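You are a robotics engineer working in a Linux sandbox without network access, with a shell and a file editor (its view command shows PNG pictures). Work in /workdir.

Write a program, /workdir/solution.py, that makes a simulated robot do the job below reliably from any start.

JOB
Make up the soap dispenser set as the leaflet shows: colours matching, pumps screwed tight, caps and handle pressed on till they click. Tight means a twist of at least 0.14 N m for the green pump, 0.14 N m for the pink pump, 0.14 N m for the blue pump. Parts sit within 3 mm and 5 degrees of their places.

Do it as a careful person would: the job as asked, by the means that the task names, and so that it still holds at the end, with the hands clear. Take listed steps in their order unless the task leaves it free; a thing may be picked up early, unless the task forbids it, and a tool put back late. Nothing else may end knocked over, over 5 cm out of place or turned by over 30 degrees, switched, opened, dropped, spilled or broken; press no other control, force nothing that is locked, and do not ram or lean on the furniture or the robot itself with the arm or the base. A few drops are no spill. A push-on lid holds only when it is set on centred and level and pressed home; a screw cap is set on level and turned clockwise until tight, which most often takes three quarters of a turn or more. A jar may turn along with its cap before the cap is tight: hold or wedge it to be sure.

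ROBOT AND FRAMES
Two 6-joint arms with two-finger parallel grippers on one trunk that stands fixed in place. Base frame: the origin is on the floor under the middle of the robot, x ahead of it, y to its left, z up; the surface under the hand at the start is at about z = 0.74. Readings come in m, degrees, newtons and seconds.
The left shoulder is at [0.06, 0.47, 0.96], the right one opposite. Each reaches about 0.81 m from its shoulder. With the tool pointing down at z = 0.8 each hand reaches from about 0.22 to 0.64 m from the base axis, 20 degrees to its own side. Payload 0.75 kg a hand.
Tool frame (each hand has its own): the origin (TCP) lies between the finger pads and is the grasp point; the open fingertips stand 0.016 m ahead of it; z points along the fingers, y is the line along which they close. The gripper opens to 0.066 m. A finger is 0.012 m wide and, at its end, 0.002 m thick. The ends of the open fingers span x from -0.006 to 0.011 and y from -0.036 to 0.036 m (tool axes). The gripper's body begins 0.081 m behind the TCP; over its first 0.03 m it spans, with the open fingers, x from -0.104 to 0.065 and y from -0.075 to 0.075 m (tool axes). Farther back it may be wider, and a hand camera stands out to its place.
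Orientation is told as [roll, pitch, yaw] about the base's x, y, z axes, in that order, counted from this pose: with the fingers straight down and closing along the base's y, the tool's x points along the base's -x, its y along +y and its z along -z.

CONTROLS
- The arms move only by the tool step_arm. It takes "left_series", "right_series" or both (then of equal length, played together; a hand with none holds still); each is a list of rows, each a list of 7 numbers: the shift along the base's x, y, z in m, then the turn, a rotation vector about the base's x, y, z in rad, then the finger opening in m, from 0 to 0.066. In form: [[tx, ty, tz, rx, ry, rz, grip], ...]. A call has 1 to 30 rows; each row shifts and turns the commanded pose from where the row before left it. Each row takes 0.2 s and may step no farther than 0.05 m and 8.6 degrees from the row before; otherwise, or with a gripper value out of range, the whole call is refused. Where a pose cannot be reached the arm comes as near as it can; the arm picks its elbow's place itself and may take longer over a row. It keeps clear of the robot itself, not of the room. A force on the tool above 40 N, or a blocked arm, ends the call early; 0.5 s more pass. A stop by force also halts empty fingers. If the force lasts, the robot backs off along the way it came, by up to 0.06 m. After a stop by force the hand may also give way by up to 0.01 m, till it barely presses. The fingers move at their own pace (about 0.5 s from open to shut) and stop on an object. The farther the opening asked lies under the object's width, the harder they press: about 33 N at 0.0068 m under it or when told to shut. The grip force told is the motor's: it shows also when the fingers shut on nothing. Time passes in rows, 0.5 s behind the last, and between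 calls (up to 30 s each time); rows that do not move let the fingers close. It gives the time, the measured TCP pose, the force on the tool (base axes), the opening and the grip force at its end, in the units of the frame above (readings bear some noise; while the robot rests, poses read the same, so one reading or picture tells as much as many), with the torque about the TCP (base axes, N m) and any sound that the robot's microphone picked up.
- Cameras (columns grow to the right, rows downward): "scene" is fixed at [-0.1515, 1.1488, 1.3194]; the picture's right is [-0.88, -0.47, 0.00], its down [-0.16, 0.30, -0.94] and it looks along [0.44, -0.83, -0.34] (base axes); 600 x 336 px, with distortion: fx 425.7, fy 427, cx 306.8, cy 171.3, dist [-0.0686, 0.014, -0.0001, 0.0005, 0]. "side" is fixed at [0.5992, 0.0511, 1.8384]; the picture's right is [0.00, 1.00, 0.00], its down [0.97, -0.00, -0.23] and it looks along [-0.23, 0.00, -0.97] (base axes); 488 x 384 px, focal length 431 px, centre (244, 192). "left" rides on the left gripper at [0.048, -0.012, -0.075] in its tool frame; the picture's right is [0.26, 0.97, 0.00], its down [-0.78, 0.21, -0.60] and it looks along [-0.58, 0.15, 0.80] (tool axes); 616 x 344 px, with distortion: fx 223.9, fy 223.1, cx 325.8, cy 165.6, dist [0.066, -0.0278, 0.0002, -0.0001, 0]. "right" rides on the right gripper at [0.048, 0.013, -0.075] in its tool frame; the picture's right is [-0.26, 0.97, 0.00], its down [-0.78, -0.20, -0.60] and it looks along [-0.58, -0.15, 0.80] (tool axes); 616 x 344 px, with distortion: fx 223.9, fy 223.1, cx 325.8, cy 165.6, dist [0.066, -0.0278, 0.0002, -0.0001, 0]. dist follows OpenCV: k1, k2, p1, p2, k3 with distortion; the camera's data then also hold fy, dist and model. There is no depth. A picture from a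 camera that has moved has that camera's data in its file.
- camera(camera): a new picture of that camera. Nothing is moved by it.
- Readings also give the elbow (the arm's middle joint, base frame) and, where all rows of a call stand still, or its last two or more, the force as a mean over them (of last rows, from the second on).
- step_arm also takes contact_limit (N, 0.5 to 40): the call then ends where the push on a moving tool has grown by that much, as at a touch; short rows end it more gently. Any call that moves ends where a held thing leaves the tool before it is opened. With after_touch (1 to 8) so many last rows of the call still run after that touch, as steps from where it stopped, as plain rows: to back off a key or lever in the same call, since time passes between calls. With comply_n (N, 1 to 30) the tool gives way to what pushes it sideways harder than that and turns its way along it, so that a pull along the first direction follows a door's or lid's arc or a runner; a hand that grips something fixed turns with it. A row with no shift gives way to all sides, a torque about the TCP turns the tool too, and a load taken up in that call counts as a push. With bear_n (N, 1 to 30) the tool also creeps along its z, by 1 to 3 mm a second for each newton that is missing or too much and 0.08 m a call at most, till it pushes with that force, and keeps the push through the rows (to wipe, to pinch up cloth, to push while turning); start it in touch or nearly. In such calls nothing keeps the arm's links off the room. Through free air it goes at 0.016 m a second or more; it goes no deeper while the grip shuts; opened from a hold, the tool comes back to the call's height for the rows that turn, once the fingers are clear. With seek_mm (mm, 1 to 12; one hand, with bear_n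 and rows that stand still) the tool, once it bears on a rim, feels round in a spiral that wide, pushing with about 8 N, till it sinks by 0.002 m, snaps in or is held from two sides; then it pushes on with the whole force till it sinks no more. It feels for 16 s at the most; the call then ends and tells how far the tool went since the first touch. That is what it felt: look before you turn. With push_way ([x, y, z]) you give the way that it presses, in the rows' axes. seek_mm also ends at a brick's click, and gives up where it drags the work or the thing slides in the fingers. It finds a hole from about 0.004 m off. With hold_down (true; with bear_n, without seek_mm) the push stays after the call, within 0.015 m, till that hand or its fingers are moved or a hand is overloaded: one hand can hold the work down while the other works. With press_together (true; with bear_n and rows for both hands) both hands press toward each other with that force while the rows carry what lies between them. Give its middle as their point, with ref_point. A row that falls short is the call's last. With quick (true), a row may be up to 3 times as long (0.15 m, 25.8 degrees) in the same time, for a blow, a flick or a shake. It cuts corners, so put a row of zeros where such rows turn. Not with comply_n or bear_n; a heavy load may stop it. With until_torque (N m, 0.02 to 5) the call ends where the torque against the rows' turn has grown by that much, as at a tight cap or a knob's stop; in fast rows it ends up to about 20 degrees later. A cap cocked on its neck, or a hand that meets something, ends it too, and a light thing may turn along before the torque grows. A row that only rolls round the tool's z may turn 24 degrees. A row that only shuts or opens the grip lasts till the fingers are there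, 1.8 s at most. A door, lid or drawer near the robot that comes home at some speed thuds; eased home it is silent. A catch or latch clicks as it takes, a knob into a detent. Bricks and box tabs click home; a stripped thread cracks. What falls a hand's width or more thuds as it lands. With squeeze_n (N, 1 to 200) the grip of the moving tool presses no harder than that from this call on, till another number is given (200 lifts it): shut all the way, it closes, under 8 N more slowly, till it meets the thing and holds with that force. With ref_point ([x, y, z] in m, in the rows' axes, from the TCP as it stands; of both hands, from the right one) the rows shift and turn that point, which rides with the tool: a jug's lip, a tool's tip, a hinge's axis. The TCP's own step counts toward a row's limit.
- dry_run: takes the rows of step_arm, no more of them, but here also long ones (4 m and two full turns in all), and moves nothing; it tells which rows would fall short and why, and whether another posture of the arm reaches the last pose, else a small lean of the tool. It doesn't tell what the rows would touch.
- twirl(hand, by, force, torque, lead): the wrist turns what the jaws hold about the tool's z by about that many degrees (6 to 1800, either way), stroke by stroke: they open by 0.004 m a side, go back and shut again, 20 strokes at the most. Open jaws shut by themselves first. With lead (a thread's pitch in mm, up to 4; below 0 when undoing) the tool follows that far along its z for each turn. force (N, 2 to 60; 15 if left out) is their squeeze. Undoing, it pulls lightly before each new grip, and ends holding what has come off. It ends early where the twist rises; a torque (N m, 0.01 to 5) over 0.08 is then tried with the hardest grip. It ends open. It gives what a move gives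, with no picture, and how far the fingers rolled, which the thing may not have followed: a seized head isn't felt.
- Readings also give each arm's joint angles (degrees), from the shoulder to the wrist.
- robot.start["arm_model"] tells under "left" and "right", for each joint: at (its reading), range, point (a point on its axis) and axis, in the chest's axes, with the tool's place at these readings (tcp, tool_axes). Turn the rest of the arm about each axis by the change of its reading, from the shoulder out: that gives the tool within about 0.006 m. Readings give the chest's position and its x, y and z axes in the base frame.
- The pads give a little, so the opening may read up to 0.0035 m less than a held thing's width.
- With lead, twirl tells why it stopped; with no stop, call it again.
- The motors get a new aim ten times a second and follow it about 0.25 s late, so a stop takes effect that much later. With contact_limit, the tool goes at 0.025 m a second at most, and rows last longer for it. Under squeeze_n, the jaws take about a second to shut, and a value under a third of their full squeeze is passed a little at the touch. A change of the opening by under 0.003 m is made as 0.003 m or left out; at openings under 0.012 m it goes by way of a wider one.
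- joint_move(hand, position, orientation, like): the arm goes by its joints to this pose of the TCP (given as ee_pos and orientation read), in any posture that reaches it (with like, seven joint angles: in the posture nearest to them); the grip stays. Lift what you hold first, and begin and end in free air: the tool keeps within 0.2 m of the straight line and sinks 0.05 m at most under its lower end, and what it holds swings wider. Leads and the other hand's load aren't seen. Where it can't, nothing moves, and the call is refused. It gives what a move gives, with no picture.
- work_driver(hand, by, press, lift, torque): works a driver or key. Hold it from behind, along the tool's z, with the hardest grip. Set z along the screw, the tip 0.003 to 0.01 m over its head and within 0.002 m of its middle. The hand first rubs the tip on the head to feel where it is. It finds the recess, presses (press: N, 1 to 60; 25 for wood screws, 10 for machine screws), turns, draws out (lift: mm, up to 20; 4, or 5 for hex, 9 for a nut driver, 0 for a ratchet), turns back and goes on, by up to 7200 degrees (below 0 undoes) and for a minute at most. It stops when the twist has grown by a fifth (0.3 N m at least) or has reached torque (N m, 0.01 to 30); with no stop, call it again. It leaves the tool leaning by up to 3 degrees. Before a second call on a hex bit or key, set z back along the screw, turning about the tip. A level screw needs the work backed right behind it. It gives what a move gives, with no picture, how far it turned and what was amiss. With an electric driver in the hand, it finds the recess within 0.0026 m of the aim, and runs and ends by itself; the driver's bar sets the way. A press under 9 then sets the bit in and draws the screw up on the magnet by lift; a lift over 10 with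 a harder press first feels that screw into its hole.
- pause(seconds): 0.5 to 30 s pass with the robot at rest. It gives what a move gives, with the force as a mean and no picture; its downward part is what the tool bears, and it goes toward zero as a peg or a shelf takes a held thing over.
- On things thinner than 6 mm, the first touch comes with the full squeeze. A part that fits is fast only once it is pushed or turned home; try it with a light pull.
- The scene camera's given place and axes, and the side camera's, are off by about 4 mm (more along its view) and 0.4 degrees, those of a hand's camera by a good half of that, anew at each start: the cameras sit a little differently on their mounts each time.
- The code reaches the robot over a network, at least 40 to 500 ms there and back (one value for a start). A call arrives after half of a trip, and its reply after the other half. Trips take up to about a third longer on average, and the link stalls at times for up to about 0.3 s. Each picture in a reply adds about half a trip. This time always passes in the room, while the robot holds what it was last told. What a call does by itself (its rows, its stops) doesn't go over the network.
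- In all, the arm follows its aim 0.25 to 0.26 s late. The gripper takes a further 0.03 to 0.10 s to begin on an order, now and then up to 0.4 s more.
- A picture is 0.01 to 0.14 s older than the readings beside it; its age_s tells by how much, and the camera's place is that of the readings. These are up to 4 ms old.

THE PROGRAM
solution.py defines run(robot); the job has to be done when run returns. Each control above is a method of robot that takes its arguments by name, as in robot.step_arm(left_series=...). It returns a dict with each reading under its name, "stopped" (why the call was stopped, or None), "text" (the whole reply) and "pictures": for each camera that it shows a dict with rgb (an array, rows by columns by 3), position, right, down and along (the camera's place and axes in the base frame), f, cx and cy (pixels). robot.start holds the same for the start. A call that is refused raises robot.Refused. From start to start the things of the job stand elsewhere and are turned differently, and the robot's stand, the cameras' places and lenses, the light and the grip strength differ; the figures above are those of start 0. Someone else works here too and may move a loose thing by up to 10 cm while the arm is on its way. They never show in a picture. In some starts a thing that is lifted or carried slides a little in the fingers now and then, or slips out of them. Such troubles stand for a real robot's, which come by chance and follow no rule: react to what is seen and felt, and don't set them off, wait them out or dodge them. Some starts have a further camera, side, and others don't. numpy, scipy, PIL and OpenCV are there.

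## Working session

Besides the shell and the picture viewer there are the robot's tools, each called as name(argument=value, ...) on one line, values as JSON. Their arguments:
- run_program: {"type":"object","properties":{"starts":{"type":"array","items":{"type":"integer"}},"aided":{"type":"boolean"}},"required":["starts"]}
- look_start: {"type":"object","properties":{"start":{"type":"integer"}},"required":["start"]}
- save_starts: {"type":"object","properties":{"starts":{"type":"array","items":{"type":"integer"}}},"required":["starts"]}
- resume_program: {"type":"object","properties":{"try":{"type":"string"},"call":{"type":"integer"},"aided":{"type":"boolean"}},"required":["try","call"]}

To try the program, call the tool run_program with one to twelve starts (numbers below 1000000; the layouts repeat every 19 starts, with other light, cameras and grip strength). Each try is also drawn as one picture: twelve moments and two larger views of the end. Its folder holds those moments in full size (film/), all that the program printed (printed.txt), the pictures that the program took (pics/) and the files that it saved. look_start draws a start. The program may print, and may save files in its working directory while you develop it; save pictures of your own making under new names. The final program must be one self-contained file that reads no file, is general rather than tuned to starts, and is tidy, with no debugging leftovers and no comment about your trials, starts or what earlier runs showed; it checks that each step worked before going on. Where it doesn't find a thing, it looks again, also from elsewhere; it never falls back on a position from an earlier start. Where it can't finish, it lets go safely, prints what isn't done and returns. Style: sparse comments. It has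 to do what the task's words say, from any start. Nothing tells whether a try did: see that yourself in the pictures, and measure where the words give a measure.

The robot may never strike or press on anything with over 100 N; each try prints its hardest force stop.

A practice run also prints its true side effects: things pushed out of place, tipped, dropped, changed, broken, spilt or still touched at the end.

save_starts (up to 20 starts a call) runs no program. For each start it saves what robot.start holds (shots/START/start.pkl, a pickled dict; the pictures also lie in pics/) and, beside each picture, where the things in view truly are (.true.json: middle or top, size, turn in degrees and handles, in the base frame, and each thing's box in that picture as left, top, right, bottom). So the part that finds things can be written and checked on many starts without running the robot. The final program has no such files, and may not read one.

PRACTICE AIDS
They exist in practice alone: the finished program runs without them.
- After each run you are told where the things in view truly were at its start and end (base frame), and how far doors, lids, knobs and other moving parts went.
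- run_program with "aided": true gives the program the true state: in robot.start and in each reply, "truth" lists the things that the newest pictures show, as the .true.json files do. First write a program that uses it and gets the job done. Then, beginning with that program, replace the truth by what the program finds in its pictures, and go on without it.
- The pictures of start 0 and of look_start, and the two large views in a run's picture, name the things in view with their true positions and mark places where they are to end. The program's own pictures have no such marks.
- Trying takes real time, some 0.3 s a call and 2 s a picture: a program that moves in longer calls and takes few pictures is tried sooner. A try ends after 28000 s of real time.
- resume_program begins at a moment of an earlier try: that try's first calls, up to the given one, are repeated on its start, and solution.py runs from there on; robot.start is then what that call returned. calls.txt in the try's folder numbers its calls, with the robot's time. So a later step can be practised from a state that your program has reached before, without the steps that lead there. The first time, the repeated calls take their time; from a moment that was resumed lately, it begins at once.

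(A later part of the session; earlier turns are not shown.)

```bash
        hand = thing.parent if thing.parent in self.world.hands else self.pick(thing, goals)
        self.clicks = self.world.link.clicks
        return hand, pose(self.dither) @ self.carry(hand, thing, parent, poses)

    def lower(self, hand, thing, T, slack, touching=True):
        """Bring the held part down to T, or back off if it stays higher than the slack."""
        self.line(hand, self.tool_for(hand, thing, T), 2.5 * MM, touching)
        self.check_hold(hand)
        dbg('lower', thing.name, (thing.place() - T)[:3, 3] / MM, hand.reading('wrist_force'))  # DBG
        if thing.place()[2, 3] - T[2, 3] > slack:
            self.back_off(hand, thing)

    def back_off(self, hand, thing):
        parent, seat = self.seat(thing)
        hand.relax()
        rise = (parent.place() @ seat - thing.place())[2, 3] + max(HOLDS[thing.kind].hover, 0.025)
        self.withdraw(hand, max(rise, 5 * MM))
        raise Trouble(f"the {thing.name} does not go in")

    def confirm(self, thing, *hands):
        """See that a part stands on its seat."""
        parent, seat = self.seat(thing)
        seat = seat @ turn(EZ, heading(inv(parent.place()) @ thing.place()) * (thing.kind == "pump"))
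        self.stir()
        thing.put(parent, seat, spread((0.3, 0.3, 3), (1, 1, 0)))
        seen = self.look(*hands)
        height = (thing.place() - parent.place() @ seat)[2, 3]
        dbg('confirm', thing.name, seen[thing], round(height / MM, 1)); dbg_truth(self.world, thing, self.world.carrier)  # DBG
        if not well_seen(seen, thing) or abs(height) > 2.5 * MM:
            return False
        thing.put(parent, seat, spread((0.1, 0.1, 0.3), (0.2, 0.2, 0)))
        return True

    def insist(self, thing, hand):
        """Confirm a part, from two sides if need be; one that is not home counts as loose again."""
        if self.confirm(thing, hand):
            return
        self.withdraw(hand, 0.03)
        self.watch(self.other(hand), apply(thing.place(), thing.skin))
        if not self.confirm(thing, *self.world.hands):
            thing.attach(self.world.board)
            thing.loosen(spread(5, 8))
            if not well_seen(self.world.fit(self.shots), thing):
                self.missing[thing] = thing.place()[:3, 3]
            raise Trouble(f"the {thing.name} is not in its place")

    def fit_bottle(self, bottle):
        hand, goal = self.bring(bottle, TURNS)
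        self.align(hand, bottle, raised(goal, HOLE_DEPTH + 4 * MM), 0.9 * MM)
        self.lower(hand, bottle, raised(goal, HOLE_DEPTH - 12 * MM), 8 * MM, False)
        self.lower(hand, bottle, raised(goal, -2 * MM), 9 * MM)
        self.release(hand, bottle, self.world.board, 0.03)
        self.insist(bottle, hand)

    def fit_pump(self, pump):
        bottle, seat = self.seat(pump)
        if pump.parent is not bottle:
            hand, goal = self.bring(pump, TURNS)
            self.align(hand, pump, raised(goal, 0.097), 3.5 * MM, EZ * -77 * MM)
            self.align(hand, pump, raised(goal, 0.036), 2.5 * MM)
            local = inv(bottle.place()) @ goal
            self.measure(hand, pump, 1, 2)
            goal = bottle.place() @ local
            self.align(hand, pump, raised(goal, 0.017), 0.8 * MM)
            self.lower(hand, pump, raised(goal, -2 * MM), THREAD + 6 * MM, False)
            self.release(hand, pump, bottle, 0.055)
            pump.put(bottle, raised(seat, THREAD) @ turn(EZ, heading(pump.local)), spread((0.3, 0.3, 1.5), (0.5, 0.5, 0)))
        hand = min(self.world.hands, key=lambda hand: norm(apply(hand.base(), hand.chain.shoulder) - pump.place()[:3, 3]))
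        hand.opening = 0.05
        self.visit(hand, self.over_boss(hand, pump, -STROKE / 2, 0.042))
        sweep = [np.r_[hand.q[:5], roll] for roll in HEADINGS]
        if self.clearance(hand, sweep, []).min() < 0.06:
            self.park(self.other(hand))
        self.stir()
        self.look(hand)
        for angle in (STROKE, STROKE, 130 * DEG):
            self.turn_pump(hand, pump, -STROKE / 2, angle, 16)
            tight = angle < STROKE and self.tighten(hand, pump)
            self.leave_boss(hand)
        if not self.confirm(pump, hand) or not tight:
            self.withdraw(hand, 0.03)
            raise Trouble(f"the {pump.name} is not tight")
        self.face_label(hand, pump)
        hand.opening = 0.05
        self.withdraw(hand, 0.036)

    def over_boss(self, hand, pump, roll, height):
        """Upright, with the fingertips this high over the collar and the last joint at roll."""
        point = pump.place()[:3, 3] + EZ * (COLLAR + 5 * MM + height)
        x, y, _ = point - hand.chain.shoulder
        yaw = np.arctan2(y, x) - roll - hand.belief.x[hand.joint_slots][5]
        return self.within_reach(hand, pose(point, facing(yaw)) @ pose(-PINCH))

    def turn_pump(self, hand, pump, roll, angle, newtons):
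        """One stroke. The jaws hold the boss, so that the fingertips can bear on the collar below it."""
        hand.opening = 0.046
        if abs(roll - hand.q[5]) > 5 * DEG:
            hand.spin(roll - hand.q[5], 22 * DEG)
        for height in (1.5 * MM, 3.5 * MM, 0, 5.5 * MM):
            self.settle(hand, self.over_boss(hand, pump, roll, height + 1.5 * MM), 1.1 * MM, PINCH, 6)
            hand.grip(0)
            dbg('boss', hand.width, (apply(hand.place(), PINCH) - pump.place()[:3, 3]) / MM)  # DBG
            if abs(hand.width - BOSS) < 3.5 * MM:
                break
            self.leave_boss(hand)
        else:
            raise Trouble(f"the {pump.name} could not be gripped")
        if newtons:
            hand.push(newtons)
        hand.spin(angle, 12 * DEG, True, force=-EZ * newtons)
        pump.local = pump.local @ turn(EZ, -angle)
        pump.local[2, 3] = max(PUMP_SEAT, pump.local[2, 3] - THREAD * abs(angle) / (720 * DEG))
        dbg('turned', (apply(hand.place(), PINCH) - pump.place()[:3, 3]) / MM, hand.reading('wrist_force'), dbg_rel(self.world, pump))  # DBG

    def leave_boss(self, hand):
        hand.relax()
        hand.grip(0.046)
        self.withdraw(hand, 0.011)

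    def tighten(self, hand, pump):
        """Press the bottle down and cant it in its hole so that it sticks, and turn till the twist stops the hand."""
        carrier, upright, stops = self.world.carrier.place(), hand.q, 0
        homeward = carrier[:3, 1] * (1 if (inv(carrier) @ self.world.board.place())[1, 3] > 0 else -1)
        pivot = pose(apply(pump.parent.place(), EZ * HOLE_DEPTH / 2))
        for side in (homeward, -homeward):
            canted = hand.solve(pivot @ turn(np.cross(EZ, side), 2 * DEG) @ inv(pivot) @ hand.place(), 3 * DEG)
            if canted is not None and (canted[2] > 45 * DEG or side[1] * hand.sign > 0):
                break
        force = 7 * side - 28 * EZ
        while stops < 2 and hand.q[5] < STROKE / 2 - 25 * DEG:
            hand.push(28)
            hand.follow(np.linspace(hand.goal, np.r_[canted[:5], hand.goal[5]], 4)[1:], True, force=force)
            hand.spin(min(60 * DEG, STROKE / 2 - hand.q[5]), 3 * DEG, True, force=force, rest=0, until_torque=0.25)
            stops += "torque" in str(hand.link.read["stopped"])
            dbg('wedge', hand.link.read["stopped"], hand.q[5] // DEG, dbg_rel(self.world, pump))  # DBG
        pump.local = pump.local @ turn(EZ, upright[5] - hand.q[5])
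        hand.follow(np.linspace(hand.q, np.r_[upright[:5], hand.q[5]], 4), True)
        return stops > 0

    def label_votes(self, bottle, shot):
        """For each azimuth: above zero where the label shows, below where the bare bottle does."""
        out = np.c_[np.cos(AZIMUTHS), np.sin(AZIMUTHS), 0 * AZIMUTHS]
        points = apply(bottle.place(), out * 24.7 * MM + np.linspace(50, 70, 5)[:, None, None] * EZ * MM).reshape(-1, 3)
        camera = shot.camera
        toward = out[:, :2] @ unit(apply(inv(bottle.place()), camera[:3, 3])[:2]) > np.cos(38 * DEG)
        bare = sample(shot.view.masks[bottle.colour], shot.view.project(camera, points))
        votes = (1 - 2 * bare) * self.visible(shot.view, camera, points, self.world.placed())
        return toward * votes.reshape(5, -1).mean(0)

    def face_label(self, hand, pump):
        """Look round the bottle for an edge of its label, and turn the label to the front."""
        bottle, votes = pump.parent, np.zeros(len(AZIMUTHS))
        covers = np.abs(wrap(AZIMUTHS[:, None] - AZIMUTHS)) < LABEL_HALF
        for _ in range(9):
            votes += self.label_votes(bottle, self.shots[0])
            score = covers @ votes
            odds = np.exp(score - score.max())
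            middle = np.angle(odds * covers[odds.argmax()] @ np.exp(1j * AZIMUTHS))
            doubt = np.sqrt(odds @ wrap(AZIMUTHS - middle) ** 2 / odds.sum())
            angle = wrap(middle - np.pi)
            dbg('label', round(angle / DEG), round(doubt / DEG), dbg_rel(self.world, pump))  # DBG
            if doubt < 6 * DEG:
                if abs(angle) < 3.5 * DEG:
                    return
                angle += 2 * np.pi * (angle < STROKE - 2 * np.pi)
                self.turn_pump(hand, pump, np.clip(hand.q[5], -STROKE / 2 - min(angle, 0), STROKE / 2 - max(angle, 0)), angle, 0)
                self.leave_boss(hand)
                votes, middle = 0 * votes, np.pi
            x, y, _ = apply(inv(bottle.place()) @ hand.place(), hand.mount[:3, 3])
            rolls = wrap(hand.q[5] + np.arctan2(y, x) - middle + np.array([1, -1]) * LABEL_HALF)
            hand.spin(min(np.clip(rolls, -STROKE / 2, STROKE / 2) - hand.q[5], key=abs), 22 * DEG)
            self.stir()
            self.look(hand)

    def press(self, hand, forces):
        """Push down ever harder till the part clicks; tells whether it has."""
        for newtons in forces:
            if self.world.link.clicks == self.clicks:
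                hand.push(newtons)
                dbg('press', newtons, hand.place()[:3, 3] / MM, hand.reading('wrist_force'), hand.width)  # DBG
        return self.world.link.clicks > self.clicks

    def press_top(self, thing):
        """Press a part that stands in place home with the fingertips."""
        top = apply(thing.place(), EZ * thing.skin[:, 2].max())
        hand = min(self.world.hands, key=lambda hand: norm(hand.chain.shoulder - top))
        T = pose(top + EZ * 5 * MM, facing(heading(self.world.carrier.place()) - hand.sign * 90 * DEG)) @ pose(-PINCH)
        hand.opening = HOLDS[thing.kind].thick / 2
        self.visit(hand, self.within_reach(hand, raised(T, 0.025)))
        self.settle(hand, self.within_reach(hand, raised(T, 5 * MM)), MM, PINCH)
        self.line(hand, raised(hand.place(), -10 * MM), 2.5 * MM)
        clicked = self.press(hand, (12, 20, 26, 31))
        hand.relax()
        self.withdraw(hand, 0.03)
        hand.grip(OPEN)
        return hand, clicked

    def snap_on(self, hand, thing):
        clicked = self.press(hand, (9, 16, 22, 27))
        self.release(hand, thing, self.world.board)
        if not clicked:
            self.stir()
            self.look(*self.world.hands)
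            hand, clicked = self.press_top(thing)
        if not clicked:
            raise Trouble(f"the {thing.name} has not clicked home")
        if not self.confirm(thing, hand):
            thing.put(*self.seat(thing), spread(0.3, 0.3))

    def fit_cap(self, cap):
        pump = self.world.pumps[cap.colour]
        hand, goal = self.bring(cap, TURNS)
        past_nozzle = pose(pump.place()[:3, 0] * -2.3 * MM) @ goal
        self.align(hand, cap, raised(past_nozzle, 0.037), 0.9 * MM)
        self.lower(hand, cap, raised(past_nozzle, 0.024), 7 * MM, False)
        self.lower(hand, cap, raised(goal, 0.012), 7 * MM)
        self.lower(hand, cap, goal, 7 * MM)
        self.snap_on(hand, cap)

    def fit_ticket(self, ticket):
        carrier = self.world.carrier
        hand, goal = self.bring(ticket, SLANTS)
        self.align(hand, ticket, raised(goal, 6 * MM), 0.6 * MM)
        self.lower(hand, ticket, goal, 7 * MM, False)
        self.lower(hand, ticket, goal @ pose(EZ * -3 * MM), 7 * MM)
        self.measure(hand, ticket, 0.7, 1.5)
        corners = apply(inv(carrier.place() @ self.seat(ticket)[1]) @ ticket.place(), [EY * 0.035, EY * -0.035])
        dbg('corners', corners.ravel() / MM)  # DBG
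        if corners[:, 2].max() > SLOT_DEPTH - MM or np.abs(corners[:, 0]).max() > 2.5 * MM:
            self.back_off(hand, ticket)
        ticket.attach(self.world.board)
        hand.grip(7 * MM)
        self.line(hand, pose(goal[:3, 2] * 0.03) @ hand.place())
        self.insist(ticket, self.other(hand))

    def fit_handle(self, handle):
        hand, goal = self.bring(handle, TURNS[::12])
        self.align(hand, handle, raised(goal, HOLE_DEPTH + 4 * MM), 0.7 * MM)
        self.lower(hand, handle, raised(goal, HOLE_DEPTH - 12 * MM), 9 * MM, False)
        self.lower(hand, handle, raised(goal, 2 * MM), 8 * MM)
        self.snap_on(hand, handle)

    def persist(self, step, thing):
        for attempt in range(7):
            self.dither = self.random.normal(0, 0.3 * MM * max(attempt - 1, 0), 3) * (1, 1, 0)
            try:
                for hand in self.world.hands:
                    self.check_hold(hand)
                return step(thing)
            except Trouble as trouble:
                dbg('TROUBLE', self.world.link.calls, trouble)  # DBG
                last = trouble
        raise last

    def clear_hands(self):
        for hand in self.world.hands:
            thing = self.held(hand)
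            for stand in self.stands(thing)[:5] if thing else []:
                try:
                    self.set_down(hand, thing, stand)
                    break
                except Trouble:
                    continue
        for hand in self.world.hands:
            try:
                self.park(hand)
            except Trouble as trouble:
                print(f"Not parked: {trouble}.")


def run(robot):
    world = World(Link(robot))
    job = Job(world)
    steps = ([(job.fit_bottle, bottle) for bottle in world.bottles.values()]
             + [(job.fit_pump, pump) for pump in world.pumps.values()]
             + [(job.fit_cap, cap) for cap in world.caps.values()]
             + [(job.fit_ticket, world.ticket), (job.fit_handle, world.handle)])
    try:
        job.survey()
        while steps:
            dbg_save(job, steps[0][1].name)  # DBG
            job.persist(*steps[0])
            del steps[0]
        print("The set is made up.")
    except Trouble as trouble:
        print(f"Stopped: {trouble}. Not done: {', '.join(thing.name for _, thing in steps)}.")
    job.clear_hands()
EOF
python3 - <<'EOF'
def sub(f,a,b,n=1):
    s=open(f).read(); assert s.count(a)>=1,(f,a); open(f,'w').write(s.replace(a,b) if n==0 else s.replace(a,b,n))
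f='/workdir/dev/p6_world.py'
sub(f,'thing.put(None, None, np.zeros(6))','thing.forget()',0)
sub(f,'''    def loosen(self''','''    def forget(self):
        self.put(None, None, np.zeros(6))

    def loosen(self''')
open('/workdir/dev/p8_dbg.py','a').write('''def dbg_rel(world, pump):  # DBG
    t = {t['name']: t for t in world.link.read.get('truth') or []}; p, b = t.get(pump.name), t.get(pump.colour + ' bottle')  # DBG
    return f"[rel {(p['yaw'] - b['yaw']) % 360:.0f} dz {(p['centre'][2] - b['centre'][2]) / MM:.0f} label {(b['yaw'] + 270) % 360 - 180:.0f} tilt {b.get('tilt')} nozzle err {wrap(heading(pump.place()) - (p['yaw'] + 90) * DEG) / DEG:.0f}]" if p and b else ''  # DBG
''')
sub('/workdir/dev/p8_dbg.py',"'time', link.read['time'])","'time', link.read['time'], time.strftime('%H:%M:%S'))")
EOF
cat > ed.py <<'EOF'
def sub(f,a,b,n=1):
    f='/workdir/dev/'+f; s=open(f).read(); assert s.count(a)>=1,(f,a); assert n==0 or s.count(a)==1,(f,a,'multiple'); open(f,'w').write(s.replace(a,b))
EOF
./build.sh; python3 -c "import lib"; ls shots/0 shots/0/pics; python3 -c "
import json;print(json.load(open('/workdir/shots/8/pics/000_side.true.json')))" | cut -c1-900
```

```text
shots/0:
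pics
start.pkl

shots/0/pics:
000_left.json
000_left.png
000_left.true.json
000_right.json
000_right.png
000_right.true.json
000_scene.json
000_scene.png
000_scene.true.json
000_side.json
000_side.png
000_side.true.json
{'time_s': 0.0, 'things': [{'name': 'green bottle', 'centre': [0.306, 0.549, 0.765], 'size': [0.05, 0.05, 0.106], 'yaw': -175.0, 'tilt': 90, 'foot_top_z': [0.73, 0.8], 'box': [392, 193, 434, 211]}, {'name': 'pink bottle', 'centre': [0.552, 0.141, 0.802], 'size': [0.05, 0.05, 0.106], 'yaw': 50.0, 'tilt': 0, 'foot_top_z': [0.749, 0.855], 'box': [255, 260, 275, 280]}, {'name': 'blue bottle', 'centre': [0.395, 0.184, 0.802], 'size': [0.05, 0.05, 0.106], 'yaw': -65.0, 'tilt': 0, 'foot_top_z': [0.749, 0.855], 'box': [276, 204, 297, 227]}, {'name': 'price ticket', 'centre': [0.51, 0.05, 0.77], 'size': [0.07, 0.003, 0.042], 'yaw': -90.0, 'tilt': 0, 'foot_top_z': [0.749, 0.791], 'box': [221, 250, 246, 255]}, {'name': 'green pump', 'centre': [0.47, -0.17, 0.823], 'size': [0.041, 0.041, 0.127], 'yaw': -90.0, 'tilt': 0, 'foot_top_z': [0.76, 0.887], 'box': [144, 217, 161, 233]}, {'name': 'green cap',
```

```bash
cd /workdir && wc -l dev/p*.py && cat build.sh && cat dev/p1_kin.py dev/p2_arm.py
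```

```text
  177 dev/p1_kin.py
   97 dev/p2_arm.py
   99 dev/p3_shape.py
   97 dev/p4_parts.py
  201 dev/p5_view.py
  316 dev/p6_world.py
  167 dev/p7_move.py
   34 dev/p8_dbg.py
  318 dev/p9_job.py
  320 dev/p9z_steps.py
 1826 total
#!/bin/bash
# build.sh [extra file]: lib.py = dev/p*.py ; solution.py = lib.py + extra
cd /workdir; cat dev/p[0-9]*.py > lib.py; cat lib.py $1 > solution.py
"""Makes up the soap dispenser set: bottles, pumps, caps, price ticket, handle."""
import itertools
from collections import namedtuple

import cv2
import numpy as np
from scipy.spatial.transform import Rotation
import pickle, time, os, sys  # DBG
np.set_printoptions(linewidth=200, suppress=True, precision=2)  # DBG
def dbg(*a): print(*a, file=open(os.environ.get('DBGLOG', 'log.txt'), 'a'))  # DBG

MM = 1e-3
DEG = np.pi / 180
EX, EY, EZ = np.eye(3)
OPEN = 0.066


class Trouble(Exception):
    """A step did not work out."""


# ---------------------------------------------------------------- poses

def rot(vector):
    return cv2.Rodrigues(np.asarray(vector, float))[0]


def rotvec(matrix):
    return Rotation.from_matrix(matrix[:3, :3]).as_rotvec()


def pose(position=(0, 0, 0), axes=None):
    T = np.eye(4)
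    T[:3, 3] = position
    if axes is not None:
        T[:3, :3] = axes
    return T


def turn(axis, angle):
    return pose(axes=rot(np.asarray(axis) * angle))


def inv(T):
    return pose(-T[:3, :3].T @ T[:3, 3], T[:3, :3].T)


def apply(T, points):
    return np.asarray(points) @ T[:3, :3].T + T[:3, 3]


def nudge(T, twist):
    """Shift a pose and turn it about its own origin, both in the outer axes."""
    return pose(T[:3, 3] + twist[:3], rot(twist[3:]) @ T[:3, :3])


def between(A, B):
    """The twist that nudges A onto B."""
    return np.r_[B[:3, 3] - A[:3, 3], rotvec(B[:3, :3] @ A[:3, :3].T)]


def small(twist):
    return pose(twist[:3], rot(twist[3:]))


def adjoint(T):
    """Carries a twist in the axes of T over to the base frame and its origin."""
    A = np.kron(np.eye(2), T[:3, :3])
    A[:3, 3:] = np.cross(T[:3, 3], T[:3, :3].T).T
    return A


def spread(shift, angle):
    """Standard deviations of a twist from millimetres and degrees."""
    return np.r_[np.ones(3) * shift * MM, np.ones(3) * angle * DEG]


def raised(T, height):
    return pose(EZ * height) @ T


def norm(v):
    return np.linalg.norm(v, axis=-1)


def unit(v):
    return v / np.maximum(norm(v), 1e-12)[..., None]


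def wrap(angle):
    return (angle + np.pi) % (2 * np.pi) - np.pi


def heading(T):
    return np.arctan2(T[1, 0] - T[0, 1], T[0, 0] + T[1, 1])


def lean(T):
    return np.arccos(np.clip(T[2, 2], -1, 1))


# ---------------------------------------------------------------- arms

DOWN = np.diag([-1.0, 1.0, -1.0])
JOINTS = [0, 1, 3, 4, 5, 6]
# How far each joint trails its aim by friction, and sags; the rates are per N m of gravity torque.
LAG = np.array([0.26, 0.1, 0.2, 0.1, 0.08, 0.24]) * DEG
LAG_RATE = np.array([0, 0.105, 0.07, 0, 0, 0]) * DEG
SAG_RATE = np.array([0, 0.2, 0.13, 0.7, 1.0, 0]) * DEG
STIFFNESS = np.array([50.0, 265.0, 227.0, 45.0, 40.0, 10.0])


def about_y(a):
    c, s = np.cos(a), np.sin(a)
    return np.array([[c, 0, s], [0, 1.0, 0], [-s, 0, c]])


def about_z(a):
    c, s = np.cos(a), np.sin(a)
    return np.array([[c, -s, 0], [s, c, 0], [0, 0, 1.0]])


class Chain:
    """Kinematics of one arm: waist, shoulder, elbow and a three-axis wrist."""

    def __init__(self, model, chest):
        points = apply(chest, model["point"])
        self.shoulder = points[1]
        self.upper = norm(points[3] - points[1])
        self.fore = norm(points[5] - points[3])
        self.hand = norm(apply(chest, model["tcp"]) - points[5])
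        rise = points[3] - points[1]
        outward = unit((points[5] - points[1])[:2])
        self.crook = np.arctan2(rise[:2] @ outward, rise[2]) - model["at"][1] * DEG
        self.low, self.high = np.array(model["range"])[JOINTS].T * DEG

    def frames(self, q):
        A = about_z(q[0])
        B = A @ about_y(q[1] + q[2])
        C = B @ about_z(q[3])
        R = C @ about_y(q[4]) @ about_z(q[5])
        elbow = self.shoulder + A @ about_y(q[1] + self.crook)[:, 2] * self.upper
        wrist = elbow + B[:, 2] * self.fore
        axes = np.array([A[:, 2], A[:, 1], A[:, 1], B[:, 2], C[:, 1], R[:, 2]])
        return pose(wrist + R[:, 2] * self.hand, R), elbow, wrist, axes

    def forward(self, q):
        return self.frames(q)[0]

    def jacobian(self, q):
        T, elbow, wrist, axes = self.frames(q)
        pivots = np.array([self.shoulder, self.shoulder, elbow, wrist, wrist, wrist])
        return np.vstack([np.cross(axes, T[:3, 3] - pivots).T, axes.T])

    def gravity(self, q):
        T, elbow, wrist, axes = self.frames(q)
        pivots = np.array([self.shoulder, self.shoulder, elbow, wrist, wrist, wrist])
        weights = [((self.shoulder + elbow) / 2, 7.8, 2), ((elbow + wrist) / 2, 7.4, 4), (wrist + 0.08 * T[:3, 2], 6.9, 6)]
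        return sum((np.cross(point - pivots, -EZ * newtons) * axes).sum(1) * (np.arange(6) < joints)
                   for point, newtons, joints in weights)

    def inverse(self, T, margin=0.0):
        """Joint angles for a tool pose, or None where it is out of reach."""
        w = T[:3, 3] - T[:3, 2] * self.hand - self.shoulder
        c = (w @ w - self.upper ** 2 - self.fore ** 2) / (2 * self.upper * self.fore)
        if abs(c) > 0.995:
            return None
        bend = np.arccos(c)
        slope = np.arctan2(np.hypot(w[0], w[1]), w[2])
        slope -= np.arctan2(self.fore * np.sin(bend), self.upper + self.fore * c)
        waist = np.arctan2(w[1], w[0])
        M = (about_z(waist) @ about_y(slope + bend)).T @ T[:3, :3]
        q = np.array([waist, slope - self.crook, bend + self.crook, np.arctan2(M[1, 2], M[0, 2]),
                      np.arccos(np.clip(M[2, 2], -1, 1)), np.arctan2(M[2, 1], -M[2, 0])])
        if (q < self.low + margin).any() or (q > self.high - margin).any():
            return None
        return q


class Link:
    """The line to the robot; keeps the newest readings and counts the clicks heard."""

    def __init__(self, robot):
        self.robot, self.clicks = robot, 0
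        self.read = dict(robot.start)
        self.calls = 0  # DBG
        pickle.dump((0, 'start', {}, dict(robot.start)), open('trace.pkl', 'ab'))  # DBG

    def call(self, name, **arguments):
        try:
            reply = getattr(self.robot, name)(**arguments)
        except self.robot.Refused as refusal:
            raise Trouble(f"{name} was refused: {refusal}")
        self.read.update(reply)
        self.clicks += any(word in str(reply.get("heard")) for word in ("snap", "click"))
        self.calls += 1  # DBG
        extra = [l for l in reply['text'].split('\n') if not l.startswith(('time', 'left_', 'right_', 'chest', 'left j', 'right j', 'taken', 'stops so'))]  # DBG
        self.__dict__.setdefault('tr', {}).update({t['name']: t for t in reply.get('truth') or []} if name == 'camera' else {})  # DBG
        if extra: dbg('   !', self.calls, extra)  # DBG
        pickle.dump((self.calls, name, arguments, reply), open('trace.pkl', 'ab'))  # DBG
        return reply


class Arm:
    """Moves one arm through joint angles, leading each joint by its friction lag and its sag."""

    def __init__(self, link, side):
        self.link, self.side = link, side
        chest = pose(link.read["chest position"], np.array(link.read["chest axes"]).T)
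        self.chain = Chain(link.read["arm_model"][side], chest)
        self.opening = OPEN
        self.lag, self.load = np.zeros(6), np.zeros(6)
        self.goal = self.q

    def reading(self, name):
        return np.array(self.link.read[f"{self.side}_{name}"], float)

    @property
    def width(self):
        return float(self.reading("width"))

    @property
    def q(self):
        q = self.reading("joint angles")[JOINTS] * DEG
        if self.side == "left":
            q[[0, 3, 5]] *= -1
        J = self.chain.jacobian(q)[:3]
        miss = self.reading("ee_pos") - self.chain.forward(q)[:3, 3]
        return q + J.T @ np.linalg.solve(J @ J.T + 1e-3 * np.eye(3), miss)

    def aim(self, q):
        return self.chain.forward(q + self.lag + self.load - SAG_RATE * self.chain.gravity(q))

    def follow(self, path, touching=False, force=(0, 0, 0), rest=1, **options):
        """Go through the path while the push rises or falls to force.

        In free air the path starts from the readings, which takes out the last miss. In touch it
        starts from the last goal, so that a blocked hand does not press ever harder."""
        q = self.goal if touching else self.q
        aims = [self.aim(q)]
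        for index, target in enumerate(path):
            share = np.clip((target - q) / (0.1 * DEG), -1, 1)
            friction = LAG + LAG_RATE * np.abs(self.chain.gravity(target))
            self.lag += share ** 2 * (np.sign(share) * friction - self.lag)
            self.load += (np.asarray(force) @ self.chain.jacobian(target)[:3] / STIFFNESS - self.load) / (len(path) - index)
            aims.append(self.aim(target))
            q = target
        self.goal, rows = q, []
        for A, B in zip(aims + aims[-1:] * rest, aims[1:] + aims[-1:] * rest):
            step = between(A, B)
            size = max(norm(step[:3]) / 0.049, norm(step[3:]) / (8.5 * DEG))
            parts = int(size / 3 if options.get("quick") else size) + 1
            rows += [[*map(float, step / parts), float(self.opening)]] * parts
        for first in range(0, len(rows), 30):
            if self.link.call("step_arm", **{f"{self.side}_series": rows[first:first + 30]}, **options)["stopped"]:
                self.goal, self.lag, self.load = self.q, np.zeros(6), np.zeros(6)
                return False
        return True

    def spin(self, angle, step, touching=False, **options):
        """Turn the last joint alone; angles above zero run clockwise as seen from above."""
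        start = self.goal if touching else self.q
        path = np.linspace(start, start + np.eye(6)[5] * angle, int(abs(angle) / step) + 2)[1:]
        return self.follow(path, touching, quick=bool(step > 8 * DEG), **options)

    def push(self, newtons):
        self.follow([self.q] * 3, force=-EZ * newtons)

    def relax(self):
        self.follow([self.q] * 2, True)

    def grip(self, opening):
        self.opening = float(np.clip(opening, 0, OPEN))
        self.link.call("step_arm", **{f"{self.side}_series": [[0.0] * 6 + [self.opening]] * 3})
```

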